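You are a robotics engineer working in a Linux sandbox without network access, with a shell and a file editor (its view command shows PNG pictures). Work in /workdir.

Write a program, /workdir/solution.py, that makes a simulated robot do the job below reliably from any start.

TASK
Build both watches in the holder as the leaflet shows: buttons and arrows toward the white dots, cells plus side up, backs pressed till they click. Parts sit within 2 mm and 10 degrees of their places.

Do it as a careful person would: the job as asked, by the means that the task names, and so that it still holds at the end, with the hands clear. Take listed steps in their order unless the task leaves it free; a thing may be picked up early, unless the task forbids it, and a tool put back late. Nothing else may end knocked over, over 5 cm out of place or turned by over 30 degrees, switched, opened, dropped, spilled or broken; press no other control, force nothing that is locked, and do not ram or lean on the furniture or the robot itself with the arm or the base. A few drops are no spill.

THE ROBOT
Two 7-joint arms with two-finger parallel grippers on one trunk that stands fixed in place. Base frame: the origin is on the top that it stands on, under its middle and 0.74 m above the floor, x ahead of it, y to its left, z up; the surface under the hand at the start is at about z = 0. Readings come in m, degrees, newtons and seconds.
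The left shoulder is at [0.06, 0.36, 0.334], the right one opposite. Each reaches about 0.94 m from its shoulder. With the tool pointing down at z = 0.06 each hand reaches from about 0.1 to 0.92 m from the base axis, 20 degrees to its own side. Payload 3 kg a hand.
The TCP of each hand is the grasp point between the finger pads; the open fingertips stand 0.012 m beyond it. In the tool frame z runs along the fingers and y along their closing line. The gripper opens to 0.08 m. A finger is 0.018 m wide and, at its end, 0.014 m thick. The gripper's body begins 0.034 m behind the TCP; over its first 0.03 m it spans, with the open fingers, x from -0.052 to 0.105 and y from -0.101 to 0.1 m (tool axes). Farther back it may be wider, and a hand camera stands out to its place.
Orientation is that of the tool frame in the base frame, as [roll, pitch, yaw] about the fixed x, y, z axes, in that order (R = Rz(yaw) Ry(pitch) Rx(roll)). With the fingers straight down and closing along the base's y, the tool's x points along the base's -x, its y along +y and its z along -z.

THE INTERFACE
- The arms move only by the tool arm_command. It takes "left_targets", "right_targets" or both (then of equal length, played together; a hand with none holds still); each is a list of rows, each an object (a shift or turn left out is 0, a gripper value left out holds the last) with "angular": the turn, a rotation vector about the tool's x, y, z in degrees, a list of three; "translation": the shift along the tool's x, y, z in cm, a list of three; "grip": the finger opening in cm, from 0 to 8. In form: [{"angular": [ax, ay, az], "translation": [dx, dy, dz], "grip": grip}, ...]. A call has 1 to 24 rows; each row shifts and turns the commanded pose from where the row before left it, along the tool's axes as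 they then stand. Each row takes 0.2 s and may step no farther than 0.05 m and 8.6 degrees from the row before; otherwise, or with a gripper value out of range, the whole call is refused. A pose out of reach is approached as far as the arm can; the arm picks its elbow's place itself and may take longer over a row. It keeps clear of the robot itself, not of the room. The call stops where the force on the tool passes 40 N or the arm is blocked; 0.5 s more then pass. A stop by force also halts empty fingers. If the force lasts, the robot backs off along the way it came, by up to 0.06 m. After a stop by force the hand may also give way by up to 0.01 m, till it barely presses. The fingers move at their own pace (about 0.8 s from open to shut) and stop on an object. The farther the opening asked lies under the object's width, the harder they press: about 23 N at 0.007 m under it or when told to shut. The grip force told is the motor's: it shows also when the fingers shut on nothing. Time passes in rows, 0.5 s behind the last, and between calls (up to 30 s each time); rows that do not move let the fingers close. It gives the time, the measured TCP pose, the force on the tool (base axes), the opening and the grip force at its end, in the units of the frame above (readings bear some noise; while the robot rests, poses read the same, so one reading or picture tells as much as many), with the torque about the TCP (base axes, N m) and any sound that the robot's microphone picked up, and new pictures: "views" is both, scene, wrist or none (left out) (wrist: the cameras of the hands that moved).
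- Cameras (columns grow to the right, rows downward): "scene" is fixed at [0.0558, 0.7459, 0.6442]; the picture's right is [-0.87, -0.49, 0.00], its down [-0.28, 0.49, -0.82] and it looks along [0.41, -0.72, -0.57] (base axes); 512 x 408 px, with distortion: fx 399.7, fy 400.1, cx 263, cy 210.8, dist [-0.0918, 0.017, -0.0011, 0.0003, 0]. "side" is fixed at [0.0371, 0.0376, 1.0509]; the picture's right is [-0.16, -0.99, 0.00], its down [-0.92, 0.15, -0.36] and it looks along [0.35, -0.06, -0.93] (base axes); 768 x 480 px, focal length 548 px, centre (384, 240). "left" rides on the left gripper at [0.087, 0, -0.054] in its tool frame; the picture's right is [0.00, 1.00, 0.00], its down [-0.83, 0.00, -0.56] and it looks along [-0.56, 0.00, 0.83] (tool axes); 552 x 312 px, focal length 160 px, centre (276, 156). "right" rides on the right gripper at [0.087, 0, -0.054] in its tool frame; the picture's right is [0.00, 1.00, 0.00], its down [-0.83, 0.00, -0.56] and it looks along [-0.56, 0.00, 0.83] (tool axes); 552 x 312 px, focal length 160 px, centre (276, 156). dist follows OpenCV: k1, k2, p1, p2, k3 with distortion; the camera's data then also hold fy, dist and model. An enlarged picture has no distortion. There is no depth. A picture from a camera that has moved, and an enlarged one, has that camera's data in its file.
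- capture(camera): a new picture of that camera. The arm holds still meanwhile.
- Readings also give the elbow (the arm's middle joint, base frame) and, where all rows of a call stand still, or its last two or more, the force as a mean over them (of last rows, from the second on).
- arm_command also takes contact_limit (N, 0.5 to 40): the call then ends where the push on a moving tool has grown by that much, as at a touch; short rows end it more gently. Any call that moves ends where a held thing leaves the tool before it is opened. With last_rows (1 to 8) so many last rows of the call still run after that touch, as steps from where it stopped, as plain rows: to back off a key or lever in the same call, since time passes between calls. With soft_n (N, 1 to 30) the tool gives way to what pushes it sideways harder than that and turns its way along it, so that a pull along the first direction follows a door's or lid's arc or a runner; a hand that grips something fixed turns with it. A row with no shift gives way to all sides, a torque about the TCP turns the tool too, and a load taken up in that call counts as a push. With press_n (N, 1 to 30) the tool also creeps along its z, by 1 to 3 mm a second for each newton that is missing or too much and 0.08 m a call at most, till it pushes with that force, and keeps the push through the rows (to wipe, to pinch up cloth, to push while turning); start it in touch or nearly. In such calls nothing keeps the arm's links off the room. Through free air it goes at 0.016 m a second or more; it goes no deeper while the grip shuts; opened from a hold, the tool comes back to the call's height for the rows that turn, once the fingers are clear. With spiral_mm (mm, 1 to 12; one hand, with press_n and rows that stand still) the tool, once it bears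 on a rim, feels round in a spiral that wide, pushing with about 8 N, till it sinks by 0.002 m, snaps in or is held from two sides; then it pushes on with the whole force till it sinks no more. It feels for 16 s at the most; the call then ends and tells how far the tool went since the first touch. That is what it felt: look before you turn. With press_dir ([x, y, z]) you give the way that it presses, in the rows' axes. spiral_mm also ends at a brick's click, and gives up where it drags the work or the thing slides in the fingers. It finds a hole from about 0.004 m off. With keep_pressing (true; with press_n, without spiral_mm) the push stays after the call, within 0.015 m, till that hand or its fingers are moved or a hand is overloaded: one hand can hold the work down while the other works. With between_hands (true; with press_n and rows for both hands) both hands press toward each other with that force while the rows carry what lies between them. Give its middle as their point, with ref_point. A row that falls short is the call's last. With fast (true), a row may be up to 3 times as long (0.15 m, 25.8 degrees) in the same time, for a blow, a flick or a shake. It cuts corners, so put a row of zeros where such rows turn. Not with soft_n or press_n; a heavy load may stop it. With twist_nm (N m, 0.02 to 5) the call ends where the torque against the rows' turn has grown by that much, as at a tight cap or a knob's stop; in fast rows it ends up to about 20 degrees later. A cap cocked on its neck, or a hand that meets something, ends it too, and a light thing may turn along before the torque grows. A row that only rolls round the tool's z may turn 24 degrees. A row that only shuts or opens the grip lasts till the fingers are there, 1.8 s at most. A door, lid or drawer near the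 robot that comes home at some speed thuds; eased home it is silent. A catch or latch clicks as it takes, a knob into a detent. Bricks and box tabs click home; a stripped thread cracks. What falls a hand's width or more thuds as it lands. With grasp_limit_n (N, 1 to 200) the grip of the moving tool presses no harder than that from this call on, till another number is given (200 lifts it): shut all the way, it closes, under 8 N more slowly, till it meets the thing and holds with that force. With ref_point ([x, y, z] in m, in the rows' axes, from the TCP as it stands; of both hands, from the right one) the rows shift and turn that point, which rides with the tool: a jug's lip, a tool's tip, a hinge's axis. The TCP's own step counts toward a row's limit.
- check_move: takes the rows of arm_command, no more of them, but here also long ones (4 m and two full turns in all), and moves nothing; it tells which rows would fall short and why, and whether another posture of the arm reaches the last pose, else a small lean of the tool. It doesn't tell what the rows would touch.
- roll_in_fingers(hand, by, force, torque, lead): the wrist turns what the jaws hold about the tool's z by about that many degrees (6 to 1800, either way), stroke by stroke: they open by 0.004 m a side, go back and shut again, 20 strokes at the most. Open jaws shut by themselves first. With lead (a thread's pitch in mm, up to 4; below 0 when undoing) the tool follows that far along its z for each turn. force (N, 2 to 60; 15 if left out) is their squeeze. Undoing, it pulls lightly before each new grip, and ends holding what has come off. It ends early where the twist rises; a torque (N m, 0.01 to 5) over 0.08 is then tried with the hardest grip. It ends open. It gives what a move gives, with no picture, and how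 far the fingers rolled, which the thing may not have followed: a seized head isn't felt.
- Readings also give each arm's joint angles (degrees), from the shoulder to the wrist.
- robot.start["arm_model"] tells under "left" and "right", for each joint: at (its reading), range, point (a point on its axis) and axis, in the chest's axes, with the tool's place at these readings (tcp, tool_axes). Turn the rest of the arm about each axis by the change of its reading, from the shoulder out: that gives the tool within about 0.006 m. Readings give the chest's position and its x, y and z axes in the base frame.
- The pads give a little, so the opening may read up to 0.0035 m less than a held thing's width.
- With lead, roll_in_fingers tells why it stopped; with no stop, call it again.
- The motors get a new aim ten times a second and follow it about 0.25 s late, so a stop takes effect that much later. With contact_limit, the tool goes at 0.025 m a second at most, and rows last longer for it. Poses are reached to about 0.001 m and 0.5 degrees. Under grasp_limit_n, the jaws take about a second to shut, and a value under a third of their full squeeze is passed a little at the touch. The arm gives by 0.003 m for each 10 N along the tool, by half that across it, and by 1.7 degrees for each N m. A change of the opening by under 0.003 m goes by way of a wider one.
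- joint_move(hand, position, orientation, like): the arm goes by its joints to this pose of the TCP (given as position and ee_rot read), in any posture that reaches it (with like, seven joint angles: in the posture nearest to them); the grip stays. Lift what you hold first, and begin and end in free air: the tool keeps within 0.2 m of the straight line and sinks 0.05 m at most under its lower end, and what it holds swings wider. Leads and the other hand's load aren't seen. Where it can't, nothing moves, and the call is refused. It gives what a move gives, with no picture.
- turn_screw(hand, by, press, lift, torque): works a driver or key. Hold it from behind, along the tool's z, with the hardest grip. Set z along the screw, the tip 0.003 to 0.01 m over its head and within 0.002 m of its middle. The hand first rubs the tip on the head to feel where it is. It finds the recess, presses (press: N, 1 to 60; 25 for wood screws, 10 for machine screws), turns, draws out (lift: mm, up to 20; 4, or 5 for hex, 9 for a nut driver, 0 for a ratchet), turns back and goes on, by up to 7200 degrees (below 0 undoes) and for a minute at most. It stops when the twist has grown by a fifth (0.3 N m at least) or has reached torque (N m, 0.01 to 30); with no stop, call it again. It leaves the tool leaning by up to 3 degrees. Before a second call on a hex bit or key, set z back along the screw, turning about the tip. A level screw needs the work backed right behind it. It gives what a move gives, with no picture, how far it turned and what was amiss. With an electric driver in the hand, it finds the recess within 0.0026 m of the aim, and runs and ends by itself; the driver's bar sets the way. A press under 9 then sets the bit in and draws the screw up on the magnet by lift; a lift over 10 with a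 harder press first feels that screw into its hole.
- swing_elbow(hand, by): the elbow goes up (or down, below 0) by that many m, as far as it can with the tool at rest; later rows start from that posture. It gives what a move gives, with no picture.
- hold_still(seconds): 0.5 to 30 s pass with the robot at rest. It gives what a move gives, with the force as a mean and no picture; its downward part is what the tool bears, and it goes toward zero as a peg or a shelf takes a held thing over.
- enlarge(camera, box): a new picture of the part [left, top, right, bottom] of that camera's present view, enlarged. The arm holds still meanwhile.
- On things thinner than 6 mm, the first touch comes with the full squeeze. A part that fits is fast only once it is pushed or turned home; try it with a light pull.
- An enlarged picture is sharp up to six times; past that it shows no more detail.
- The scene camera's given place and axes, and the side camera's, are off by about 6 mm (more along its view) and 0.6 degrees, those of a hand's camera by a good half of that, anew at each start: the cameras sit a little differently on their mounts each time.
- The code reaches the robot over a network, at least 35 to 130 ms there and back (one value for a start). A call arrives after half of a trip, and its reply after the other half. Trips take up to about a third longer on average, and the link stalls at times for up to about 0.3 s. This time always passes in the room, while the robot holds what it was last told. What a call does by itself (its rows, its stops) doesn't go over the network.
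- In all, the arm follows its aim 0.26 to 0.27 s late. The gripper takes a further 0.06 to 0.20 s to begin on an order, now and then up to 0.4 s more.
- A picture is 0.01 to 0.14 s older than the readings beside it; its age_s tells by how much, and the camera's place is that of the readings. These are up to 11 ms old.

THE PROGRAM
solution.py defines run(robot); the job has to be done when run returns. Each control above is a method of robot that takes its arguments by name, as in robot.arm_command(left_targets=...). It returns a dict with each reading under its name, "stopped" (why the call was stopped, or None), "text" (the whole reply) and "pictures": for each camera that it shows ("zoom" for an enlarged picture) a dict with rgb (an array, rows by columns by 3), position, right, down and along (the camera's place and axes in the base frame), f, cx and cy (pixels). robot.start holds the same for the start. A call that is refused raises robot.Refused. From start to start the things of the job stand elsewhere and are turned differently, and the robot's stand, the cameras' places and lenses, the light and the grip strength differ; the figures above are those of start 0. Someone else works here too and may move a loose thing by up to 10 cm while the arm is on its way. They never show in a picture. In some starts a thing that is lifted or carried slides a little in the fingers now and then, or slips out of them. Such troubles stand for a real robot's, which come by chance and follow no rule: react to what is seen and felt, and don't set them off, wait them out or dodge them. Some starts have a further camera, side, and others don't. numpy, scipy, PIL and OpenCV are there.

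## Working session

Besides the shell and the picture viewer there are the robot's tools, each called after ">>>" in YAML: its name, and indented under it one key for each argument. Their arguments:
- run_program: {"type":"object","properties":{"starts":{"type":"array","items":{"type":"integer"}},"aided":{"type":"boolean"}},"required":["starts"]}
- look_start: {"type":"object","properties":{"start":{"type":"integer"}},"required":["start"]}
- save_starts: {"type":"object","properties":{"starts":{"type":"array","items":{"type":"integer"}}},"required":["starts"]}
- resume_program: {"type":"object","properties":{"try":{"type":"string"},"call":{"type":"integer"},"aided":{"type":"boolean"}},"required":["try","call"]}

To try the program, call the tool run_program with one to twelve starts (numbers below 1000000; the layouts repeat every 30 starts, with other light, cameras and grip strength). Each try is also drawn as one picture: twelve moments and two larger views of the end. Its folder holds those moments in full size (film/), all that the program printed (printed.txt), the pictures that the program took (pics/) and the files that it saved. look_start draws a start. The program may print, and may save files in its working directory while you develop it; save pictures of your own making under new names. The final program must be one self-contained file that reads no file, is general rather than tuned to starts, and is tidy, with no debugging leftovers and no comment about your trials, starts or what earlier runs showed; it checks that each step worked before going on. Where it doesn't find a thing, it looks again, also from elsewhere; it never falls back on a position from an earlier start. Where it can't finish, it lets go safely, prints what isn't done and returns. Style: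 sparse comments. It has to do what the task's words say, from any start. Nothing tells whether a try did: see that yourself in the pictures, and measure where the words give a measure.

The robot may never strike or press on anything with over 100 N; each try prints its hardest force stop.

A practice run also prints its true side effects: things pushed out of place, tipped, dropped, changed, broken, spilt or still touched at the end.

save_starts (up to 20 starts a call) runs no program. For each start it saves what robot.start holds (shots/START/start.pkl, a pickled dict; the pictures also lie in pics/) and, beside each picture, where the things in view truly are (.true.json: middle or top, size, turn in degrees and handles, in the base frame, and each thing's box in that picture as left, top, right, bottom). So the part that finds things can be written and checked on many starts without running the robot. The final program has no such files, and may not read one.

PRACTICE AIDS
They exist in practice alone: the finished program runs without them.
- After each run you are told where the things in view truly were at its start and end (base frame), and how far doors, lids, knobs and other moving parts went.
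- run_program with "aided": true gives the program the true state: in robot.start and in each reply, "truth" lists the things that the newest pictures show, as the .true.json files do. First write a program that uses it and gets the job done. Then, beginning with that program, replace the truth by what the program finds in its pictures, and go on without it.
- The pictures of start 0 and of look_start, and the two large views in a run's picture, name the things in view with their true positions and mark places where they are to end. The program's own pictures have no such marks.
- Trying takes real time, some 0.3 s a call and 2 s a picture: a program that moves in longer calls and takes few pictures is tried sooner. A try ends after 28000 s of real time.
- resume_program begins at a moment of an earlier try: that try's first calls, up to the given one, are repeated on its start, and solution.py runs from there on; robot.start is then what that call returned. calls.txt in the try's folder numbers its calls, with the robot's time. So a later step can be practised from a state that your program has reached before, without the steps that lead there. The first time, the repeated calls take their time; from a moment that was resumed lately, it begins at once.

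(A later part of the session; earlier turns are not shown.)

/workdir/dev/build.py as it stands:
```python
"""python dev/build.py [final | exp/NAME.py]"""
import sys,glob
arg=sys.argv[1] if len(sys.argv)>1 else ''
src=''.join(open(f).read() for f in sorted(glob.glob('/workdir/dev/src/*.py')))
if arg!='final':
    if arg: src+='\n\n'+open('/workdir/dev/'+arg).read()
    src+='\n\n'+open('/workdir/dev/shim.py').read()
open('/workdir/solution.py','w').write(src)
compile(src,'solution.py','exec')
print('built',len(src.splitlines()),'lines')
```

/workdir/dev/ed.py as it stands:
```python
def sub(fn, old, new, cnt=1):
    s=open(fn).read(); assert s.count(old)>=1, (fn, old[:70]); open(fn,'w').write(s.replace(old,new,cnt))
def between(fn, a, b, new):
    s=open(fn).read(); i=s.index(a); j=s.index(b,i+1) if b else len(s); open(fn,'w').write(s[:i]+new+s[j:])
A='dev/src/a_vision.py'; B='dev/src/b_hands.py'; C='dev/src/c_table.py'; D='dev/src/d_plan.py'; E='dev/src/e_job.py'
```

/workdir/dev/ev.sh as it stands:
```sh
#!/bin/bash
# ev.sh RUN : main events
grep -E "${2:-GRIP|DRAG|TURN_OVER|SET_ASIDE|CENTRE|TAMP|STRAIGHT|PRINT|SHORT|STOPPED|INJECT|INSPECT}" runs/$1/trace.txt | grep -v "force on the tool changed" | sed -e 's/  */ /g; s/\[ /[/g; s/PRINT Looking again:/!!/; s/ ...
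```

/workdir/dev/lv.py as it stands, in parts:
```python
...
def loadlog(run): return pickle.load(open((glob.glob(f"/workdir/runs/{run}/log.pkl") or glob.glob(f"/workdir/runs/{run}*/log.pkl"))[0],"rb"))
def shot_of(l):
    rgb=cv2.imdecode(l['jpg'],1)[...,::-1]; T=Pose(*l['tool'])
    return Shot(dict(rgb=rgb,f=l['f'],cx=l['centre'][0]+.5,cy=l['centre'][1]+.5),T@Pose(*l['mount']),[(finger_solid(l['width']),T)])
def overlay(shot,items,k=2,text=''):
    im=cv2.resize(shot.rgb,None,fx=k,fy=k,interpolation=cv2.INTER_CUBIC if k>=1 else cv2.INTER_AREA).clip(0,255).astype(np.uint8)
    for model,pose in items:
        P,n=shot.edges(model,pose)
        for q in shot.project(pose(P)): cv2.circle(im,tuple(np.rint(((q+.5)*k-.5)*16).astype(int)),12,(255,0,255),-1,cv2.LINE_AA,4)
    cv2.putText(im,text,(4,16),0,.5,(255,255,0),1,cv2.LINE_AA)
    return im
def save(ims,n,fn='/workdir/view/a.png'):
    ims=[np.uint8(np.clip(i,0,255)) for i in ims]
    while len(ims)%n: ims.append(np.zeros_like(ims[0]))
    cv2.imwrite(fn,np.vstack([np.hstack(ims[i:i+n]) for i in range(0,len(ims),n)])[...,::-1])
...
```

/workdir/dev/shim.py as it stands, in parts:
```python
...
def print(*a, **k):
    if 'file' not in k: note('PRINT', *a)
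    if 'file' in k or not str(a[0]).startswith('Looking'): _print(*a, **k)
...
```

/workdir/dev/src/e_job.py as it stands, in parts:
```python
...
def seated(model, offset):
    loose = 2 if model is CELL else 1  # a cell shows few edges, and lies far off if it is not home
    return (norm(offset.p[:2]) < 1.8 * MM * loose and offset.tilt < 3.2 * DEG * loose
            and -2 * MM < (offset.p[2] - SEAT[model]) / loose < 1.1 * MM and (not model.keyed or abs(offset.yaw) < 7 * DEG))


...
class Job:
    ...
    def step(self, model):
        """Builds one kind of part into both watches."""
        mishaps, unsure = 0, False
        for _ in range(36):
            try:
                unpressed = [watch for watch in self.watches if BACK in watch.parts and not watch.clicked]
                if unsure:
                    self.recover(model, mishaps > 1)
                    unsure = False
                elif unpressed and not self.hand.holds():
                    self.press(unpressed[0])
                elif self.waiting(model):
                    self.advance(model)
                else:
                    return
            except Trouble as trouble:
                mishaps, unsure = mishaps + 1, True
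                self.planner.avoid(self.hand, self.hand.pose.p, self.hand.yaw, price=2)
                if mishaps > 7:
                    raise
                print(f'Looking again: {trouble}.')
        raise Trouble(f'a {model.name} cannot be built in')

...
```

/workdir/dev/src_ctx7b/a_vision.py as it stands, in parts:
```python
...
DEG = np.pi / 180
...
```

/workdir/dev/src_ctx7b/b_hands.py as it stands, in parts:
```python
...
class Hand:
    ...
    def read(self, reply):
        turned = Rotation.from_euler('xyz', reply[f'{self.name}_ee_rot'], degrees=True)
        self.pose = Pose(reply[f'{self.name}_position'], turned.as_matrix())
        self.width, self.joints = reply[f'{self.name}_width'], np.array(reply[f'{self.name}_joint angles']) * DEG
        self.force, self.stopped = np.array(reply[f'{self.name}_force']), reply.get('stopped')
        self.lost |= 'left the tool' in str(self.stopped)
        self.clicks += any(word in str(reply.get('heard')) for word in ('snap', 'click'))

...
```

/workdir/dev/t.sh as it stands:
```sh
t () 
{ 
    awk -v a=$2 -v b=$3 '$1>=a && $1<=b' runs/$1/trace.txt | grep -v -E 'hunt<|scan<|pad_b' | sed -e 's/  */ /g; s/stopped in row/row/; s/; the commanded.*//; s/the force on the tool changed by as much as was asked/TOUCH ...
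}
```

>>> run_program:
  starts: [61,63,64,50,86,52,57,40,41]
  aided: true

```text
start 61: the program ran to its end; ended at 402 s after 325 calls; force stops 0; side effects: none; picture: runs/029_start61/film.png
truly, at the start (base frame, m): twin case holder middle [0.115, 0.145, 0.013], turned 133.0 degrees; teal watch shell middle [0.325, 0.096, 0.007], turned 77.0 degrees; green display board middle [0.365, -0.056, 0.014], turned -68.0 degrees; white spacer ring middle [0.3, -0.054, 0.015], turned -93.0 degrees; coin cell middle [0.238, -0.051, 0.015], turned -93.0 degrees; orange watch shell middle [0.368, 0.19, 0.007], turned 18.0 degrees; green display board middle [0.363, -0.124, 0.014], turned -113.0 degrees; white spacer ring middle [0.296, -0.122, 0.015], turned -93.0 degrees; coin cell middle [0.234, -0.118, 0.015], turned -53.0 degrees; steel back cover middle [0.338, 0.309, 0.015], turned -90.0 degrees; steel back cover middle [0.242, 0.309, 0.015], turned -90.0 degrees; watch leaflet middle [0.576, 0.052, 0.133], turned -86.0 degrees; movement tray middle [0.298, -0.088, 0.006], turned -93.0 degrees; case tray middle [0.29, 0.345, 0.006], turned -90.0 degrees
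truly, at the end (base frame, m): twin case holder middle [0.115, 0.145, 0.013], turned 133.0 degrees; teal watch shell middle [0.144, 0.114, 0.025], turned 134.0 degrees; green display board middle [0.146, 0.112, 0.022], turned 133.0 degrees; white spacer ring middle [0.145, 0.113, 0.026], turned -93.0 degrees; coin cell middle [0.145, 0.113, 0.026], turned -74.0 degrees; orange watch shell middle [0.083, 0.178, 0.025], turned 134.0 degrees; green display board middle [0.085, 0.176, 0.022], turned 133.0 degrees; white spacer ring middle [0.084, 0.177, 0.026], turned -52.0 degrees; coin cell middle [0.084, 0.177, 0.026], turned 30.0 degrees; steel back cover middle [0.145, 0.113, 0.033], turned -90.0 degrees; steel back cover middle [0.084, 0.177, 0.033], turned -97.0 degrees; case tray middle [0.29, 0.345, 0.006], turned -90.0 degrees
Both watches are built.
mishaps 0
sim 402.2 real 404 cpu 32 calls 325 pictures 103

start 63: the program ran to its end; ended at 521 s after 395 calls; force stops 0; side effects: none; picture: runs/029_start63/film.png
truly, at the start (base frame, m): twin case holder middle [0.368, 0.017, 0.013], turned -111.0 degrees; teal watch shell middle [0.278, 0.396, 0.007], turned 62.0 degrees; green display board middle [0.406, -0.15, 0.014], turned -65.0 degrees; white spacer ring middle [0.34, -0.151, 0.015], turned -90.0 degrees; coin cell middle [0.278, -0.151, 0.015], turned -90.0 degrees; orange watch shell middle [0.425, 0.369, 0.007], turned 82.0 degrees; green display board middle [0.406, -0.218, 0.014], turned -110.0 degrees; white spacer ring middle [0.34, -0.219, 0.015], turned -90.0 degrees; coin cell middle [0.278, -0.219, 0.015], turned -50.0 degrees; steel back cover middle [0.388, 0.209, 0.015], turned -90.0 degrees; steel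 back cover middle [0.292, 0.209, 0.015], turned -90.0 degrees; watch leaflet middle [0.624, 0.05, 0.133], turned -82.0 degrees; movement tray middle [0.34, -0.185, 0.006], turned -90.0 degrees; case tray middle [0.34, 0.245, 0.006], turned -90.0 degrees
truly, at the end (base frame, m): twin case holder middle [0.368, 0.017, 0.013], turned -111.0 degrees; teal watch shell middle [0.384, 0.057, 0.025], turned -110.0 degrees; green display board middle [0.352, -0.024, 0.022], turned -110.0 degrees; white spacer ring middle [0.352, -0.024, 0.026], turned -89.0 degrees; coin cell middle [0.352, -0.024, 0.026], turned -90.0 degrees; orange watch shell middle [0.351, -0.026, 0.025], turned -111.0 degrees; green display board middle [0.385, 0.06, 0.022], turned -109.0 degrees; white spacer ring middle [0.385, 0.059, 0.026], turned -88.0 degrees; coin cell middle [0.385, 0.059, 0.026], turned -49.0 degrees; steel back cover middle [0.384, 0.059, 0.033], turned -91.0 degrees; steel back cover middle [0.352, -0.025, 0.033], turned -90.0 degrees
Both watches are built.
mishaps 0
sim 521.0 real 480 cpu 33 calls 395 pictures 108

start 64: the program ran to its end; ended at 356 s after 325 calls; force stops 0; side effects: none; picture: runs/029_start64/film.png
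truly, at the start (base frame, m): twin case holder middle [0.223, 0.082, 0.013], turned 14.0 degrees; teal watch shell middle [0.394, 0.101, 0.007], turned -18.0 degrees; green display board middle [0.355, -0.05, 0.014], turned -65.0 degrees; white spacer ring middle [0.29, -0.051, 0.015], turned -90.0 degrees; coin cell middle [0.228, -0.051, 0.015], turned -90.0 degrees; orange watch shell middle [0.124, 0.19, 0.007], turned 52.0 degrees; green display board middle [0.356, -0.118, 0.014], turned -110.0 degrees; white spacer ring middle [0.29, -0.119, 0.015], turned -90.0 degrees; coin cell middle [0.228, -0.119, 0.015], turned -50.0 degrees; steel back cover middle [0.34, 0.32, 0.015], turned -87.0 degrees; steel back cover middle [0.245, 0.315, 0.015], turned -87.0 degrees; watch leaflet middle [0.57, 0.052, 0.133], turned -93.0 degrees; case tray middle [0.291, 0.353, 0.006], turned -87.0 degrees
truly, at the end (base frame, m): twin case holder middle [0.223, 0.082, 0.013], turned 14.0 degrees; teal watch shell middle [0.18, 0.071, 0.025], turned 14.0 degrees; green display board middle [0.266, 0.094, 0.022], turned 14.0 degrees; white spacer ring middle [0.266, 0.094, 0.026], turned -90.0 degrees; coin cell middle [0.178, 0.07, 0.026], turned -90.0 degrees; orange watch shell middle [0.268, 0.094, 0.025], turned 14.0 degrees; green display board middle [0.177, 0.07, 0.022], turned 14.0 degrees; white spacer ring middle [0.178, 0.07, 0.026], turned -90.0 degrees; coin cell middle [0.266, 0.094, 0.026], turned -50.0 degrees; steel back cover middle [0.178, 0.07, 0.033], turned -87.0 degrees; steel back cover middle [0.267, 0.094, 0.033], turned -87.0 degrees; case tray middle [0.291, 0.353, 0.006], turned -87.0 degrees
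Both watches are built.
mishaps 0
sim 355.6 real 376 cpu 32 calls 325 pictures 101

start 50: the program ran to its end; ended at 491 s after 388 calls; force stops 0; side effects: none; picture: runs/029_start50/film.png
truly, at the start (base frame, m): twin case holder middle [0.17, 0.075, 0.013], turned 172.0 degrees; teal watch shell middle [0.388, 0.276, 0.011], turned -82.0 degrees; green display board middle [0.413, -0.145, 0.014], turned -67.0 degrees; white spacer ring middle [0.347, -0.144, 0.015], turned -92.0 degrees; coin cell middle [0.285, -0.143, 0.015], turned -92.0 degrees; orange watch shell middle [0.334, 0.385, 0.007], turned -156.0 degrees; green display board middle [0.412, -0.213, 0.014], turned -112.0 degrees; white spacer ring middle [0.345, -0.212, 0.015], turned -92.0 degrees; coin cell middle [0.283, -0.211, 0.015], turned -52.0 degrees; steel back cover middle [0.388, 0.209, 0.015], turned -90.0 degrees; steel back cover middle [0.292, 0.209, 0.015], turned -90.0 degrees; watch leaflet middle [0.617, 0.041, 0.133], turned -99.0 degrees; movement tray middle [0.346, -0.178, 0.006], turned -92.0 degrees; case tray middle [0.34, 0.245, 0.006], turned -90.0 degrees
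truly, at the end (base frame, m): twin case holder middle [0.17, 0.075, 0.013], turned 172.0 degrees; teal watch shell middle [0.213, 0.069, 0.025], turned 172.0 degrees; green display board middle [0.216, 0.068, 0.022], turned 171.0 degrees; white spacer ring middle [0.214, 0.069, 0.026], turned -92.0 degrees; coin cell middle [0.214, 0.069, 0.026], turned -92.0 degrees; orange watch shell middle [0.124, 0.082, 0.025], turned 173.0 degrees; green display board middle [0.127, 0.082, 0.022], turned 172.0 degrees; white spacer ring middle [0.126, 0.082, 0.026], turned -2.0 degrees; coin cell middle [0.126, 0.082, 0.026], turned -61.0 degrees; steel back cover middle [0.126, 0.082, 0.033], turned -45.0 degrees; steel back cover middle [0.215, 0.069, 0.033], turned -90.0 degrees
Both watches are built.
mishaps 1
sim 491.2 real 499 cpu 46 calls 388 pictures 138

start 86: the program ran to its end; ended at 428 s after 332 calls; force stops 0; side effects: none; picture: runs/029_start86/film.png
truly, at the start (base frame, m): twin case holder middle [0.152, 0.067, 0.013], turned -180.0 degrees; teal watch shell middle [0.426, 0.076, 0.007], turned 6.0 degrees; green display board middle [0.365, -0.103, 0.014], turned -69.0 degrees; white spacer ring middle [0.299, -0.099, 0.015], turned -94.0 degrees; coin cell middle [0.237, -0.095, 0.015], turned -94.0 degrees; orange watch shell middle [0.275, 0.36, 0.011], turned 108.0 degrees; green display board middle [0.361, -0.171, 0.014], turned -114.0 degrees; white spacer ring middle [0.295, -0.167, 0.015], turned -94.0 degrees; coin cell middle [0.233, -0.163, 0.015], turned -54.0 degrees; steel back cover middle [0.343, 0.27, 0.015], turned -87.0 degrees; steel back cover middle [0.247, 0.265, 0.015], turned -87.0 degrees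; watch leaflet middle [0.609, 0.092, 0.133], turned -90.0 degrees; case tray middle [0.293, 0.304, 0.006], turned -87.0 degrees; movement tray middle [0.297, -0.133, 0.006], turned -94.0 degrees
truly, at the end (base frame, m): twin case holder middle [0.152, 0.067, 0.013], turned -180.0 degrees; teal watch shell middle [0.196, 0.067, 0.025], turned -180.0 degrees; green display board middle [0.198, 0.067, 0.022], turned 180.0 degrees; white spacer ring middle [0.197, 0.067, 0.026], turned -94.0 degrees; coin cell middle [0.198, 0.067, 0.026], turned -95.0 degrees; orange watch shell middle [0.106, 0.067, 0.025], turned -179.0 degrees; green display board middle [0.108, 0.068, 0.022], turned -179.0 degrees; white spacer ring middle [0.107, 0.068, 0.026], turned -93.0 degrees; coin cell middle [0.107, 0.068, 0.026], turned -54.0 degrees; steel back cover middle [0.107, 0.067, 0.033], turned -127.0 degrees; steel back cover middle [0.198, 0.067, 0.033], turned -88.0 degrees; case tray middle [0.293, 0.304, 0.006], turned -87.0 degrees
Both watches are built.
mishaps 0
sim 428.1 real 450 cpu 32 calls 332 pictures 107

start 52: the program ran to its end; ended at 384 s after 311 calls; force stops 0; side effects: none; picture: runs/029_start52/film.png
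truly, at the start (base frame, m): twin case holder middle [0.305, 0.015, 0.013], turned 176.0 degrees; teal watch shell middle [0.217, 0.417, 0.007], turned 119.0 degrees; green display board middle [0.305, -0.15, 0.014], turned -65.0 degrees; white spacer ring middle [0.24, -0.151, 0.015], turned -90.0 degrees; coin cell middle [0.178, -0.151, 0.015], turned -90.0 degrees; orange watch shell middle [0.144, -0.001, 0.007], turned -152.0 degrees; green display board middle [0.306, -0.218, 0.014], turned -110.0 degrees; white spacer ring middle [0.24, -0.219, 0.015], turned -90.0 degrees; coin cell middle [0.178, -0.219, 0.015], turned -50.0 degrees; steel back cover middle [0.288, 0.209, 0.015], turned -90.0 degrees; steel back cover middle [0.192, 0.209, 0.015], turned -90.0 degrees; watch leaflet middle [0.512, 0.091, 0.133], turned -90.0 degrees
truly, at the end (base frame, m): twin case holder middle [0.305, 0.015, 0.013], turned 176.0 degrees; teal watch shell middle [0.349, 0.012, 0.025], turned 174.0 degrees; green display board middle [0.352, 0.011, 0.022], turned 175.0 degrees; white spacer ring middle [0.26, 0.018, 0.026], turned -90.0 degrees; coin cell middle [0.261, 0.018, 0.026], turned -90.0 degrees; orange watch shell middle [0.259, 0.019, 0.025], turned 176.0 degrees; green display board middle [0.261, 0.018, 0.022], turned 176.0 degrees; white spacer ring middle [0.35, 0.011, 0.026], turned -75.0 degrees; coin cell middle [0.35, 0.012, 0.026], turned 101.0 degrees; steel back cover middle [0.26, 0.019, 0.033], turned -90.0 degrees; steel back cover middle [0.35, 0.012, 0.033], turned 145.0 degrees
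Both watches are built.
mishaps 0
sim 384.4 real 390 cpu 31 calls 311 pictures 99

start 57: the program ran to its end; ended at 382 s after 318 calls; force stops 0; side effects: none; picture: runs/029_start57/film.png
truly, at the start (base frame, m): twin case holder middle [0.399, 0.125, 0.013], turned 41.0 degrees; teal watch shell middle [0.417, 0.479, 0.007], turned -155.0 degrees; green display board middle [0.402, -0.04, 0.014], turned -63.0 degrees; white spacer ring middle [0.337, -0.042, 0.015], turned -88.0 degrees; coin cell middle [0.275, -0.044, 0.015], turned -88.0 degrees; orange watch shell middle [0.242, 0.381, 0.011], turned 172.0 degrees; green display board middle [0.405, -0.107, 0.014], turned -108.0 degrees; white spacer ring middle [0.338, -0.11, 0.015], turned -88.0 degrees; coin cell middle [0.277, -0.112, 0.015], turned -48.0 degrees; steel back cover middle [0.385, 0.304, 0.015], turned -88.0 degrees; steel back cover middle [0.289, 0.301, 0.015], turned -88.0 degrees; watch leaflet middle [0.628, 0.098, 0.133], turned -95.0 degrees; case tray middle [0.336, 0.338, 0.006], turned -88.0 degrees; movement tray middle [0.338, -0.076, 0.006], turned -88.0 degrees
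truly, at the end (base frame, m): twin case holder middle [0.399, 0.125, 0.013], turned 41.0 degrees; teal watch shell middle [0.366, 0.096, 0.025], turned 40.0 degrees; green display board middle [0.364, 0.095, 0.022], turned 41.0 degrees; white spacer ring middle [0.434, 0.156, 0.026], turned -88.0 degrees; coin cell middle [0.365, 0.095, 0.026], turned -90.0 degrees; orange watch shell middle [0.435, 0.156, 0.025], turned 42.0 degrees; green display board middle [0.433, 0.155, 0.022], turned 41.0 degrees; white spacer ring middle [0.365, 0.095, 0.026], turned -88.0 degrees; coin cell middle [0.434, 0.155, 0.026], turned -48.0 degrees; steel back cover middle [0.434, 0.155, 0.033], turned -93.0 degrees; steel back cover middle [0.365, 0.095, 0.033], turned -88.0 degrees; case tray middle [0.336, 0.338, 0.006], turned -88.0 degrees
Both watches are built.
mishaps 0
sim 381.7 real 394 cpu 31 calls 318 pictures 103

start 40: the program ran to its end; ended at 503 s after 374 calls; force stops 0; side effects: none; picture: runs/029_start40/film.png
truly, at the start (base frame, m): twin case holder middle [0.233, 0.066, 0.013], turned 58.0 degrees; teal watch shell middle [0.418, 0.344, 0.011], turned 44.0 degrees; green display board middle [0.406, -0.1, 0.014], turned -65.0 degrees; white spacer ring middle [0.34, -0.101, 0.015], turned -90.0 degrees; coin cell middle [0.278, -0.101, 0.015], turned -90.0 degrees; orange watch shell middle [0.187, 0.336, 0.007], turned 147.0 degrees; green display board middle [0.406, -0.168, 0.014], turned -110.0 degrees; white spacer ring middle [0.34, -0.169, 0.015], turned -90.0 degrees; coin cell middle [0.278, -0.169, 0.015], turned -50.0 degrees; steel back cover middle [0.401, 0.256, 0.015], turned -87.0 degrees; steel back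 cover middle [0.305, 0.252, 0.015], turned -87.0 degrees; watch leaflet middle [0.633, 0.113, 0.133], turned -96.0 degrees; movement tray middle [0.34, -0.135, 0.006], turned -90.0 degrees; case tray middle [0.351, 0.29, 0.006], turned -87.0 degrees
truly, at the end (base frame, m): twin case holder middle [0.233, 0.066, 0.013], turned 58.0 degrees; teal watch shell middle [0.21, 0.029, 0.025], turned 59.0 degrees; green display board middle [0.209, 0.027, 0.022], turned 59.0 degrees; white spacer ring middle [0.21, 0.028, 0.026], turned -90.0 degrees; coin cell middle [0.21, 0.027, 0.026], turned -89.0 degrees; orange watch shell middle [0.257, 0.105, 0.025], turned 59.0 degrees; green display board middle [0.256, 0.103, 0.022], turned 59.0 degrees; white spacer ring middle [0.257, 0.104, 0.026], turned -91.0 degrees; coin cell middle [0.258, 0.103, 0.026], turned -51.0 degrees; steel back cover middle [0.21, 0.028, 0.033], turned -88.0 degrees; steel back cover middle [0.257, 0.104, 0.033], turned -87.0 degrees; case tray middle [0.351, 0.29, 0.006], turned -87.0 degrees
Both watches are built.
mishaps 0
sim 502.9 real 517 cpu 58 calls 374 pictures 118

start 41: the program ran to its end; ended at 443 s after 352 calls; force stops 0; side effects: none; picture: runs/029_start41/film.png
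truly, at the start (base frame, m): twin case holder middle [0.255, 0.022, 0.013], turned -23.0 degrees; teal watch shell middle [0.421, 0.312, 0.011], turned 90.0 degrees; green display board middle [0.415, -0.153, 0.014], turned -68.0 degrees; white spacer ring middle [0.35, -0.151, 0.015], turned -93.0 degrees; coin cell middle [0.288, -0.148, 0.015], turned -93.0 degrees; orange watch shell middle [0.288, 0.305, 0.011], turned 69.0 degrees; green display board middle [0.413, -0.221, 0.014], turned -113.0 degrees; white spacer ring middle [0.346, -0.219, 0.015], turned -93.0 degrees; coin cell middle [0.284, -0.216, 0.015], turned -53.0 degrees; steel back cover middle [0.387, 0.216, 0.015], turned -86.0 degrees; steel back cover middle [0.292, 0.21, 0.015], turned -86.0 degrees; watch leaflet middle [0.641, 0.009, 0.133], turned -89.0 degrees; movement tray middle [0.348, -0.185, 0.006], turned -93.0 degrees; case tray middle [0.337, 0.249, 0.006], turned -86.0 degrees
truly, at the end (base frame, m): twin case holder middle [0.255, 0.022, 0.013], turned -23.0 degrees; teal watch shell middle [0.215, 0.04, 0.025], turned -23.0 degrees; green display board middle [0.295, 0.006, 0.022], turned -23.0 degrees; white spacer ring middle [0.296, 0.005, 0.026], turned -93.0 degrees; coin cell middle [0.296, 0.005, 0.026], turned -94.0 degrees; orange watch shell middle [0.297, 0.005, 0.025], turned -23.0 degrees; green display board middle [0.213, 0.041, 0.022], turned -22.0 degrees; white spacer ring middle [0.214, 0.041, 0.026], turned -94.0 degrees; coin cell middle [0.214, 0.041, 0.026], turned -53.0 degrees; steel back cover middle [0.296, 0.006, 0.033], turned -86.0 degrees; steel back cover middle [0.214, 0.041, 0.033], turned -86.0 degrees
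Both watches are built.
mishaps 0
sim 442.6 real 459 cpu 32 calls 352 pictures 105
```

```bash
cd /workdir; cp -r dev/src dev/src_ctx7c; python - <<'E'
import re,glob,numpy as np
from collections import defaultdict
D=defaultdict(list)
for f in sorted(glob.glob('runs/019*/trace.txt')+glob.glob('runs/02[019]*/trace.txt')):
    s=open(f).read()
    if '029' in f: print(f[5:16],s.count('HEARD'),set(re.findall(r'HEARD (.*)',s)),end='; ')
    for m in re.finditer(r'INSPECT \w+ (\w+) \[(.*?)\] y(\S+) t\[(.*?)\] seated (\w+)',s):
        p=np.array(m[2].split(),float); t=np.array(m[4].split(),float)
        D[m[1]].append((np.hypot(*p[:2]),p[2],abs(float(m[3])),np.hypot(*t),m[5]=='True'))
print()
for k,v in D.items():
    v=np.array(v); ok=v[v[:,4]>0]
    print(k,len(v),'unseated',int((v[:,4]==0).sum()),'xy',np.percentile(ok[:,0],[50,95,100]).round(1),'z',np.percentile(ok[:,1],[0,50,100]).round(1),'yaw',np.percentile(ok[:,2],[50,95,100]).round(1),'tilt',np.percentile(ok[:,3],[50,95,100]).round(1))
E
```

```text
029_start40 2 {'snap'}; 029_start41 2 {'snap'}; 029_start50 2 {'snap'}; 029_start52 2 {'snap'}; 029_start57 2 {'snap'}; 029_start61 2 {'snap'}; 029_start63 2 {'snap'}; 029_start64 2 {'snap'}; 029_start86 2 {'snap'}; 
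shell 66 unseated 0 xy [0.4 0.8 0.9] z [-0.7  0.   1. ] yaw [0.3 1.  2.4] tilt [0.4 1.1 1.3]
board 66 unseated 0 xy [0.4 1.2 1.4] z [0.4 1.7 3.1] yaw [0.3 1.7 3.1] tilt [0.3 0.8 1.2]
ring 66 unseated 0 xy [0.5 0.9 1.4] z [5.2 6.2 7. ] yaw [0. 0. 0.] tilt [0.3 0.6 0.7]
cell 68 unseated 1 xy [1.5 2.6 2.9] z [3.7 5.8 8.2] yaw [0. 0. 0.] tilt [0.8 1.3 1.6]
back 195 unseated 0 xy [0.4 0.9 1.7] z [11.7 13.3 14.4] yaw [0.  0.  0.2] tilt [0.2 0.6 0.8]
```

```bash
cd /workdir && python - <<'E'
import sys; sys.path.insert(0,'dev')
from ed import *
sub(E,"abs(offset.yaw) < 7 * DEG","abs(offset.yaw) < 5 * DEG")
sub(E,"for _ in range(36):","for _ in range(50):")
sub(E,"if mishaps > 7:","if mishaps > 11:")
E
python dev/build.py exp/inject.py
```

```text
built 1575 lines
```

>>> run_program:
  starts: [43,44,46,47,49,53,55,58]
  aided: true

```text
start 43: the program ran to its end; ended at 788 s after 634 calls; force stops 1, the hardest at 40 N; side effects: none; picture: runs/030_start43/film.png
truly, at the start (base frame, m): twin case holder middle [0.142, 0.034, 0.013], turned -82.0 degrees; teal watch shell middle [0.38, 0.123, 0.007], turned 83.0 degrees; green display board middle [0.361, -0.153, 0.014], turned -65.0 degrees; white spacer ring middle [0.295, -0.155, 0.015], turned -90.0 degrees; coin cell middle [0.233, -0.155, 0.015], turned -90.0 degrees; orange watch shell middle [0.282, 0.011, 0.007], turned 82.0 degrees; green display board middle [0.362, -0.221, 0.014], turned -110.0 degrees; white spacer ring middle [0.296, -0.223, 0.015], turned -90.0 degrees; coin cell middle [0.234, -0.223, 0.015], turned -50.0 degrees; steel back cover middle [0.338, 0.209, 0.015], turned -90.0 degrees; steel back cover middle [0.242, 0.209, 0.015], turned -90.0 degrees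; watch leaflet middle [0.567, 0.002, 0.133], turned -84.0 degrees; case tray middle [0.29, 0.245, 0.006], turned -90.0 degrees
truly, at the end (base frame, m): twin case holder middle [0.142, 0.034, 0.013], turned -82.0 degrees; teal watch shell middle [0.136, 0.078, 0.025], turned -83.0 degrees; green display board middle [0.147, -0.009, 0.022], turned -82.0 degrees; white spacer ring middle [0.136, 0.079, 0.026], turned -125.0 degrees; coin cell middle [0.147, -0.01, 0.026], turned -120.0 degrees; orange watch shell middle [0.147, -0.011, 0.025], turned -83.0 degrees; green display board middle [0.136, 0.08, 0.022], turned -83.0 degrees; white spacer ring middle [0.147, -0.01, 0.026], turned -105.0 degrees; coin cell middle [0.136, 0.078, 0.026], turned -71.0 degrees; steel back cover middle [0.147, -0.01, 0.033], turned -31.0 degrees; steel back cover middle [0.136, 0.079, 0.033], turned -125.0 degrees
Both watches are built.
mishaps 4
sim 788.3 real 817 cpu 126 calls 634 pictures 250

start 44: the program ran to its end; ended at 709 s after 608 calls; force stops 0; side effects: none; picture: runs/030_start44/film.png
truly, at the start (base frame, m): twin case holder middle [0.219, 0.033, 0.013], turned -23.0 degrees; teal watch shell middle [0.419, -0.027, 0.007], turned -71.0 degrees; green display board middle [0.406, -0.15, 0.014], turned -65.0 degrees; white spacer ring middle [0.34, -0.151, 0.015], turned -90.0 degrees; coin cell middle [0.278, -0.151, 0.015], turned -90.0 degrees; orange watch shell middle [0.229, 0.395, 0.007], turned 162.0 degrees; green display board middle [0.406, -0.218, 0.014], turned -110.0 degrees; white spacer ring middle [0.34, -0.219, 0.015], turned -90.0 degrees; coin cell middle [0.278, -0.219, 0.015], turned -50.0 degrees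; steel back cover middle [0.39, 0.206, 0.015], turned -88.0 degrees; steel back cover middle [0.294, 0.203, 0.015], turned -88.0 degrees; watch leaflet middle [0.631, 0.103, 0.133], turned -96.0 degrees; movement tray middle [0.34, -0.185, 0.006], turned -90.0 degrees
truly, at the end (base frame, m): twin case holder middle [0.254, -0.027, 0.013], turned -23.0 degrees; teal watch shell middle [0.214, -0.01, 0.025], turned -24.0 degrees; green display board middle [0.293, -0.046, 0.022], turned -19.0 degrees; white spacer ring middle [0.294, -0.046, 0.026], turned -95.0 degrees; coin cell middle [0.294, -0.047, 0.026], turned -95.0 degrees; orange watch shell middle [0.296, -0.046, 0.025], turned -22.0 degrees; green display board middle [0.212, -0.009, 0.022], turned -23.0 degrees; white spacer ring middle [0.213, -0.01, 0.026], turned -90.0 degrees; coin cell middle [0.213, -0.01, 0.026], turned -50.0 degrees; steel back cover middle [0.295, -0.046, 0.033], turned -87.0 degrees; steel back cover middle [0.213, -0.009, 0.033], turned -90.0 degrees
Both watches are built.
mishaps 5
sim 709.4 real 756 cpu 120 calls 608 pictures 266

start 46: the program ran to its end; ended at 764 s after 713 calls; force stops 0; side effects: none; picture: runs/030_start46/film.png
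truly, at the start (base frame, m): twin case holder middle [0.279, 0.05, 0.013], turned 147.0 degrees; teal watch shell middle [0.348, 0.457, 0.007], turned 132.0 degrees; green display board middle [0.405, -0.1, 0.014], turned -65.0 degrees; white spacer ring middle [0.34, -0.101, 0.015], turned -90.0 degrees; coin cell middle [0.278, -0.101, 0.015], turned -90.0 degrees; orange watch shell middle [0.428, 0.166, 0.007], turned 30.0 degrees; green display board middle [0.406, -0.168, 0.014], turned -110.0 degrees; white spacer ring middle [0.34, -0.169, 0.015], turned -90.0 degrees; coin cell middle [0.278, -0.169, 0.015], turned -50.0 degrees; steel back cover middle [0.388, 0.259, 0.015], turned -90.0 degrees; steel back cover middle [0.292, 0.259, 0.015], turned -90.0 degrees; watch leaflet middle [0.622, -0.017, 0.133], turned -102.0 degrees; case tray middle [0.34, 0.295, 0.006], turned -90.0 degrees; movement tray middle [0.34, -0.135, 0.006], turned -90.0 degrees
truly, at the end (base frame, m): twin case holder middle [0.279, 0.05, 0.013], turned 147.0 degrees; teal watch shell middle [0.315, 0.027, 0.025], turned 147.0 degrees; green display board middle [0.318, 0.026, 0.022], turned 151.0 degrees; white spacer ring middle [0.316, 0.026, 0.026], turned -89.0 degrees; coin cell middle [0.317, 0.026, 0.026], turned -88.0 degrees; orange watch shell middle [0.24, 0.075, 0.025], turned 147.0 degrees; green display board middle [0.241, 0.074, 0.022], turned 149.0 degrees; white spacer ring middle [0.241, 0.075, 0.026], turned -71.0 degrees; coin cell middle [0.241, 0.074, 0.026], turned -50.0 degrees; steel back cover middle [0.316, 0.026, 0.033], turned -86.0 degrees; steel back cover middle [0.241, 0.074, 0.033], turned -85.0 degrees; case tray middle [0.34, 0.295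, 0.006], turned -90.0 degrees
Both watches are built.
mishaps 8
sim 764.0 real 831 cpu 134 calls 713 pictures 356

start 47: the program ran to its end; ended at 623 s after 528 calls; force stops 0; side effects: none; picture: runs/030_start47/film.png
truly, at the start (base frame, m): twin case holder middle [0.341, -0.059, 0.013], turned 16.0 degrees; teal watch shell middle [0.254, 0.064, 0.007], turned -85.0 degrees; green display board middle [0.406, -0.2, 0.014], turned -65.0 degrees; white spacer ring middle [0.34, -0.201, 0.015], turned -90.0 degrees; coin cell middle [0.278, -0.201, 0.015], turned -90.0 degrees; orange watch shell middle [0.428, 0.313, 0.007], turned 175.0 degrees; green display board middle [0.407, -0.268, 0.014], turned -110.0 degrees; white spacer ring middle [0.34, -0.269, 0.015], turned -90.0 degrees; coin cell middle [0.278, -0.269, 0.015], turned -50.0 degrees; steel back cover middle [0.388, 0.159, 0.015], turned -90.0 degrees; steel back cover middle [0.292, 0.159, 0.015], turned -90.0 degrees; watch leaflet middle [0.607, -0.147, 0.133], turned -100.0 degrees; movement tray middle [0.34, -0.235, 0.006], turned -90.0 degrees; case tray middle [0.34, 0.195, 0.006], turned -90.0 degrees
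truly, at the end (base frame, m): twin case holder middle [0.341, -0.059, 0.013], turned 16.0 degrees; teal watch shell middle [0.299, -0.071, 0.025], turned 15.0 degrees; green display board middle [0.382, -0.047, 0.022], turned 17.0 degrees; white spacer ring middle [0.297, -0.072, 0.026], turned -90.0 degrees; coin cell middle [0.297, -0.073, 0.026], turned -93.0 degrees; orange watch shell middle [0.385, -0.046, 0.025], turned 16.0 degrees; green display board middle [0.296, -0.072, 0.022], turned 16.0 degrees; white spacer ring middle [0.384, -0.046, 0.026], turned -91.0 degrees; coin cell middle [0.384, -0.046, 0.026], turned -53.0 degrees; steel back cover middle [0.384, -0.047, 0.033], turned -90.0 degrees; steel back cover middle [0.297, -0.071, 0.033], turned -90.0 degrees
Both watches are built.
mishaps 5
sim 622.7 real 650 cpu 91 calls 528 pictures 222

start 49: the program ran to its end; ended at 961 s after 795 calls; force stops 0; side effects: none; picture: runs/030_start49/film.png
truly, at the start (base frame, m): twin case holder middle [0.29, -0.016, 0.013], turned -12.0 degrees; teal watch shell middle [0.431, 0.019, 0.007], turned -108.0 degrees; green display board middle [0.411, -0.141, 0.014], turned -63.0 degrees; white spacer ring middle [0.346, -0.144, 0.015], turned -88.0 degrees; coin cell middle [0.284, -0.146, 0.015], turned -88.0 degrees; orange watch shell middle [0.198, 0.272, 0.007], turned -128.0 degrees; green display board middle [0.415, -0.209, 0.014], turned -108.0 degrees; white spacer ring middle [0.348, -0.212, 0.015], turned -88.0 degrees; coin cell middle [0.286, -0.214, 0.015], turned -48.0 degrees; steel back cover middle [0.394, 0.2, 0.015], turned -96.0 degrees; steel back cover middle [0.298, 0.21, 0.015], turned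 -96.0 degrees; watch leaflet middle [0.622, 0.053, 0.133], turned -89.0 degrees; case tray middle [0.35, 0.241, 0.006], turned -96.0 degrees; movement tray middle [0.347, -0.178, 0.006], turned -88.0 degrees
truly, at the end (base frame, m): twin case holder middle [0.29, -0.016, 0.013], turned -12.0 degrees; teal watch shell middle [0.247, -0.007, 0.025], turned -12.0 degrees; green display board middle [0.244, -0.006, 0.022], turned -12.0 degrees; white spacer ring middle [0.334, -0.024, 0.026], turned -85.0 degrees; coin cell middle [0.334, -0.023, 0.026], turned -96.0 degrees; orange watch shell middle [0.335, -0.024, 0.025], turned -11.0 degrees; green display board middle [0.333, -0.023, 0.022], turned -11.0 degrees; white spacer ring middle [0.245, -0.006, 0.026], turned -88.0 degrees; coin cell middle [0.246, -0.006, 0.026], turned -48.0 degrees; steel back cover middle [0.334, -0.024, 0.033], turned -96.0 degrees; steel back cover middle [0.245, -0.006, 0.033], turned -96.0 degrees
Both watches are built.
mishaps 8
sim 960.5 real 1023 cpu 221 calls 795 pictures 393

start 53: the program ran to its end; ended at 2043 s after 1682 calls; force stops 2, the hardest at 40 N; side effects: none; picture: runs/030_start53/film.png
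truly, at the start (base frame, m): twin case holder middle [0.33, -0.033, 0.013], turned -175.0 degrees; teal watch shell middle [0.242, 0.122, 0.007], turned -136.0 degrees; green display board middle [0.406, -0.15, 0.014], turned -65.0 degrees; white spacer ring middle [0.34, -0.151, 0.015], turned -90.0 degrees; coin cell middle [0.278, -0.151, 0.015], turned -90.0 degrees; orange watch shell middle [0.452, 0.353, 0.007], turned 139.0 degrees; green display board middle [0.406, -0.218, 0.014], turned -110.0 degrees; white spacer ring middle [0.34, -0.219, 0.015], turned -90.0 degrees; coin cell middle [0.278, -0.219, 0.015], turned -50.0 degrees; steel back cover middle [0.38, 0.2, 0.015], turned -102.0 degrees; steel back cover middle [0.286, 0.22, 0.015], turned -102.0 degrees; watch leaflet middle [0.606, -0.106, 0.133], turned -90.0 degrees; case tray middle [0.341, 0.245, 0.006], turned -102.0 degrees; movement tray middle [0.34, -0.185, 0.006], turned -90.0 degrees
truly, at the end (base frame, m): twin case holder middle [0.33, -0.033, 0.013], turned -175.0 degrees; teal watch shell middle [0.374, -0.029, 0.025], turned -175.0 degrees; green display board middle [0.377, -0.029, 0.022], turned -176.0 degrees; white spacer ring middle [0.376, -0.029, 0.026], turned -103.0 degrees; coin cell middle [0.294, -0.087, 0.003], turned -130.0 degrees; orange watch shell middle [0.284, -0.037, 0.025], turned -176.0 degrees; green display board middle [0.287, -0.037, 0.022], turned -176.0 degrees; white spacer ring middle [0.286, -0.037, 0.026], turned -92.0 degrees; coin cell middle [0.271, -0.088, 0.005], turned -15.0 degrees; steel back cover middle [0.38, 0.2, 0.015], turned -102.0 degrees; steel back cover middle [0.286, 0.22, 0.015], turned -102.0 degrees
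Giving up: no grip on the cell works.
Not done: cell of the orange watch, cell of the teal watch, back of the orange watch, back of the teal watch.
mishaps 18
sim 2042.5 real 2285 cpu 684 calls 1682 pictures 946

start 55: the program ran to its end; ended at 835 s after 723 calls; force stops 0; side effects: none; picture: runs/030_start55/film.png
truly, at the start (base frame, m): twin case holder middle [0.364, 0.022, 0.013], turned -1.0 degrees; teal watch shell middle [0.425, 0.283, 0.011], turned 138.0 degrees; green display board middle [0.411, -0.154, 0.014], turned -69.0 degrees; white spacer ring middle [0.346, -0.15, 0.015], turned -94.0 degrees; coin cell middle [0.284, -0.146, 0.015], turned -94.0 degrees; orange watch shell middle [0.187, 0.114, 0.007], turned -110.0 degrees; green display board middle [0.407, -0.222, 0.014], turned -114.0 degrees; white spacer ring middle [0.341, -0.218, 0.015], turned -94.0 degrees; coin cell middle [0.279, -0.213, 0.015], turned -54.0 degrees; steel back cover middle [0.388, 0.209, 0.015], turned -90.0 degrees; steel back cover middle [0.292, 0.209, 0.015], turned -90.0 degrees; watch leaflet middle [0.642, -0.062, 0.133], turned -97.0 degrees; movement tray middle [0.344, -0.184, 0.006], turned -94.0 degrees; case tray middle [0.34, 0.245, 0.006], turned -90.0 degrees
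truly, at the end (base frame, m): twin case holder middle [0.364, 0.022, 0.013], turned -1.0 degrees; teal watch shell middle [0.321, 0.023, 0.025], turned -1.0 degrees; green display board middle [0.408, 0.021, 0.022], turned 0.0 degrees; white spacer ring middle [0.32, 0.024, 0.026], turned -94.0 degrees; coin cell middle [0.32, 0.023, 0.026], turned -94.0 degrees; orange watch shell middle [0.41, 0.021, 0.025], turned 0.0 degrees; green display board middle [0.319, 0.024, 0.022], turned -1.0 degrees; white spacer ring middle [0.409, 0.021, 0.026], turned -93.0 degrees; coin cell middle [0.409, 0.021, 0.026], turned -54.0 degrees; steel back cover middle [0.409, 0.021, 0.033], turned -90.0 degrees; steel back cover middle [0.32, 0.023, 0.033], turned -90.0 degrees
Both watches are built.
mishaps 8
sim 835.1 real 863 cpu 148 calls 723 pictures 351

start 58: the program ran to its end; ended at 1032 s after 889 calls; force stops 0; side effects: none; picture: runs/030_start58/film.png
truly, at the start (base frame, m): twin case holder middle [0.205, 0.019, 0.013], turned -25.0 degrees; teal watch shell middle [0.419, 0.054, 0.007], turned -80.0 degrees; green display board middle [0.401, -0.145, 0.014], turned -58.0 degrees; white spacer ring middle [0.336, -0.154, 0.015], turned -83.0 degrees; coin cell middle [0.275, -0.162, 0.015], turned -83.0 degrees; orange watch shell middle [0.382, 0.419, 0.007], turned -14.0 degrees; green display board middle [0.411, -0.212, 0.014], turned -103.0 degrees; white spacer ring middle [0.345, -0.222, 0.015], turned -83.0 degrees; coin cell middle [0.284, -0.23, 0.015], turned -43.0 degrees; steel back cover middle [0.388, 0.209, 0.015], turned -90.0 degrees; steel back cover middle [0.292, 0.209, 0.015], turned -90.0 degrees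; watch leaflet middle [0.622, -0.071, 0.133], turned -98.0 degrees; movement tray middle [0.341, -0.188, 0.006], turned -83.0 degrees; case tray middle [0.34, 0.245, 0.006], turned -90.0 degrees
truly, at the end (base frame, m): twin case holder middle [0.205, 0.019, 0.013], turned -25.0 degrees; teal watch shell middle [0.167, 0.037, 0.025], turned -25.0 degrees; green display board middle [0.245, 0.001, 0.022], turned -25.0 degrees; white spacer ring middle [0.246, 0.0, 0.026], turned -83.0 degrees; coin cell middle [0.246, 0.0, 0.026], turned -79.0 degrees; orange watch shell middle [0.247, 0.0, 0.025], turned -25.0 degrees; green display board middle [0.165, 0.038, 0.022], turned -23.0 degrees; white spacer ring middle [0.166, 0.037, 0.026], turned -51.0 degrees; coin cell middle [0.166, 0.037, 0.026], turned -30.0 degrees; steel back cover middle [0.246, 0.0, 0.033], turned -90.0 degrees; steel back cover middle [0.166, 0.037, 0.033], turned -72.0 degrees
Both watches are built.
mishaps 7
sim 1032.3 real 993 cpu 169 calls 889 pictures 382
```

```bash
cd /workdir; W=112 dev/ev.sh 030_start53 "GRIP|DRAG|TURN_OVER|SET_ASIDE|PRINT|STOPPED|INJECT" | grep -A48 -m1 "GRIP cell" | sed 's/ y[-0-9.]* t\[/ t[/'
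```

```text
 678.9 c607 GRIP cell [276.6 -151. -3.3] t[-0.4 -0. ] cost 0.1 right yaw 15 lean 0
 698.0 c620 INJECT drop cell [286.6 -35.2 74.4]
 700.4 c623 !! the cell is not in the orange watch.
 723.4 c656 GRIP cell [292.3 -88.5 -13.4] t[-0.1 0.2] cost 2.1 right yaw 90 lean 0
 740.5 c662 GRIP cell [292.3 -84.6 -2.6] t[1.1 0.7] cost 7.0 left yaw -70 lean 0
 757.1 c669 GRIP cell [292.2 -85.4 0.8] t[2.6 1.5] cost 8.3 left yaw -110 lean 0
 759.8 c673 GRIP cell [293. -84.7 1.5] t[-4.2 6.1] cost 9.2 left yaw -110 lean 0
 783.9 c685 DRAG 
 783.9 c685 GRIP cell [292. -85.7 0.6] t[2.3 0.7] cost 10.3 left yaw -50 lean 0
 809.9 c698 DRAG 
 809.9 c698 GRIP cell [292.1 -86.5 0.1] t[1.9 0.3] cost 14.2 left yaw -30 lean 0
 828.2 c711 DRAG 
 828.2 c711 GRIP cell [291.1 -87.9 -2.7] t[1.7 0.2] cost 13.5 right yaw 50 lean 0
 859.6 c725 DRAG 
 859.6 c725 GRIP cell [292.4 -86.6 0.2] t[0.8 0.1] cost 15.7 right yaw -10 lean 0
 876.5 c738 DRAG 
 876.5 c738 GRIP cell [293.4 -86. -1.3] t[0.4 0.6] cost 16.5 right yaw 30 lean 0
 876.5 c738 !! no grip on the cell works.
 955.8 c816 GRIP cell [278.5 -221.4 0.4] t[-0.3 0.4] cost 0.3 left yaw 0 lean 0
 988.1 c833 INJECT drop cell [282.2 -104.7 75. ]
 988.1 c833 !! the left : SLIP.
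1058.5 c908 GRIP cell [279.5 -155.3 -3.5] t[-0.5 0.1] cost 0.1 right yaw 25 lean 0
1080.3 c921 INJECT drop cell [286.1 -34.7 73.2]
1082.9 c924 !! the cell is not in the orange watch.
1138.6 c988 GRIP cell [273.4 -88.5 -4.4] t[-0. 0.3] cost 9.2 left yaw -110 lean 0
1150.1 c992 GRIP cell [274.3 -88.1 2. ] t[-15.9 -2.8] cost 12.8 right yaw 40 lean 0
1167.9 c997 STOPPED row 3 (right hand): the force on the tool passed its limit at 40 N (the readings are from af
1169.3 c998 GRIP cell [278.6 -84. -3. ] t[-16.4 -1.7] cost 15.9 right yaw 70 lean 0
1176.5 c1002 STOPPED row 4 (right hand): the force on the tool passed its limit at 40 N (the readings are from a
1178.0 c1003 GRIP cell [274.6 -87.9 3.5] t[-16.6 -0.8] cost 13.6 right yaw 95 lean 0
1196.8 c1011 !! the cell has left the fingers.
1279.9 c1090 GRIP cell [270. -87.8 -12.8] t[0.1 0.1] cost 10.4 left yaw -85 lean 0
1293.0 c1095 GRIP cell [271.2 -87.6 2.7] t[-14.5 -3.3] cost 9.6 left yaw -85 lean 0
1306.3 c1100 !! the cell is not where it was.
1388.5 c1177 GRIP cell [267.5 197.7 38.3] t[18.9 20.3] cost 0.4 right yaw 50 lean 0
1396.3 c1180 !! the cell is not where it was.
1481.0 c1261 GRIP cell [292.9 -84.9 -13.2] t[0.2 -0.3] cost 18.8 right yaw 10 lean 0
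1485.5 c1265 GRIP cell [272.4 -88.6 2.3] t[-26.3 15.8] cost 16.1 left yaw -35 lean 0
1497.3 c1269 GRIP cell [275.1 -91.5 -3.8] t[-8.9 -13.1] cost 8.6 left yaw -90 lean 0
1504.0 c1272 GRIP cell [271.4 -90.1 -0.4] t[-8.3 -6.1] cost 7.7 left yaw -90 lean 0
1509.3 c1275 GRIP cell [271.4 -88.8 1.1] t[-13.1 -3.9] cost 10.7 left yaw -90 lean 0
1522.5 c1280 !! the cell is not where it was.
1597.5 c1354 GRIP cell_u [365.6 183.5 24.9] t[25.4 24.6] cost 0.3 right yaw 45 lean 0
1605.0 c1357 !! the cell is not where it was.
1687.0 c1437 GRIP cell [292.8 -85. -13.1] t[0.1 -0.3] cost 18.7 left yaw 25 lean 0
1706.1 c1444 GRIP cell [295.4 -85.3 -5.3] t[1.2 -0.5] cost 18.0 left yaw -90 lean 0
1717.6 c1450 GRIP cell [292.2 -88.3 -2.3] t[2. -0.9] cost 20.3 left yaw -70 lean 0
1736.6 c1463 DRAG 
1736.6 c1463 GRIP cell [293. -88.1 -2.3] t[1.6 -0.2] cost 22.3 left yaw -50 lean 0
```

```bash
cd /workdir && . dev/t.sh; t 030_start53 724 877 | grep -E "False|PRESS|drag<" | cut -c1-110 | head -40; python - <<'E'
import sys; sys.path.insert(0,'dev'); sys.argv=sys.argv[:1]
from lv import *
L=loadlog('030_start53')
idx=[i for i,l in enumerate(L) if l['by'][0]=='see' and (724<l['t']<810)][:4]+[i for i,l in enumerate(L) if l['by'][0]=='see' and (1140<l['t']<1180)][:2]
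print(idx)
save([overlay(shot_of(L[i]),[],0.9,f"{i} t{L[i]['t']}") for i in idx[:6]],3)
E
```

```text
 739.1 c661 r pick<_ipick False [291.1 -85.1 30.3] y90 err [-1.2 -0.5 11.7] w34.9 F [-1.2 -0.2 1.4]
 755.6 c668 l pick<_ipick False [291.4 -84.7 30.3] y-70 err [-0.8 0.7 8. ] w34.9 F [-0.1 -0.5 0.8]
 771.8 c677 l pick<_ipick False [293.2 -84.9 30.3] y-110 err [0.2 -0.2 8.1] w34.9 F [0.6 -0.5 0.8]
 778.9 c681 l drag<fetch True [281.3 -86.8 31.5] y-50 err [0.8 -0.2 -0.6] w0.0 F [0.3 -0.4 0.5]
 780.3 c682 l drag<fetch False [281. -86.7 30.2] y-50 err [0.5 -0.1 17.1] w0.0 F [-0.2 0.6 0.1]
 797.0 c690 l pick<_ipick False [292.1 -85.1 30.4] y-50 err [-0.1 1. 8.7] w34.0 F [0.3 0.5 0.5]
 804.2 c694 l drag<fetch True [292.9 -98.5 33. ] y5 err [-0.3 -0.2 0.7] w0.0 F [1.3 -1. -1.5]
 806.2 c695 l drag<fetch False [292.8 -98.7 24.4] y5 err [-0.4 -0.4 11.1] w0.0 F [0.8 0.5 -0.1]
 815.7 c703 l pick<_ipick False [293.1 -86.6 38.7] y-30 err [0.9 -0.3 17.3] w34.8 F [0. 0. 2.1]
 823.6 c707 l drag<fetch True [303.7 -88.4 31.4] y-130 err [-0.7 -1. -0.7] w0.1 F [0.1 -1.1 -0.3]
 825.0 c708 l drag<fetch False [304.7 -87.4 30.3] y-130 err [0.3 -0. 17.2] w0.1 F [-0.4 -0.3 -0.1]
 846.8 c717 r pick<_ipick False [292.5 -88.4 36.3] y50 err [-0.2 -2.2 15.4] w35.1 F [-1.2 -1.5 3. ]
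 853.8 c721 r drag<fetch True [286. -98. 31.5] y-10 err [-1.5 -0.7 -0.2] w0.1 F [-0.7 -0.9 0. ]
 856.0 c722 r drag<fetch False [287.4 -96.8 24.3] y-10 err [-0.1 0.5 11.6] w0.1 F [-0.3 0.3 0.7]
 864.2 c730 r pick<_ipick False [292.6 -86. 43.9] y-10 err [0.4 0.5 22.6] w34.4 F [-0.7 0.2 1.2]
 870.8 c734 r drag<fetch True [299.1 -96.8 31.4] y30 err [-0.1 -0.2 -0.8] w0.1 F [0. -0.2 0.7]
 872.8 c735 r drag<fetch False [299. -96.5 24.4] y30 err [-0.2 0.1 11.2] w0.1 F [-0.1 0.5 0. ]
[339, 340, 341, 342, 518, 519]
```

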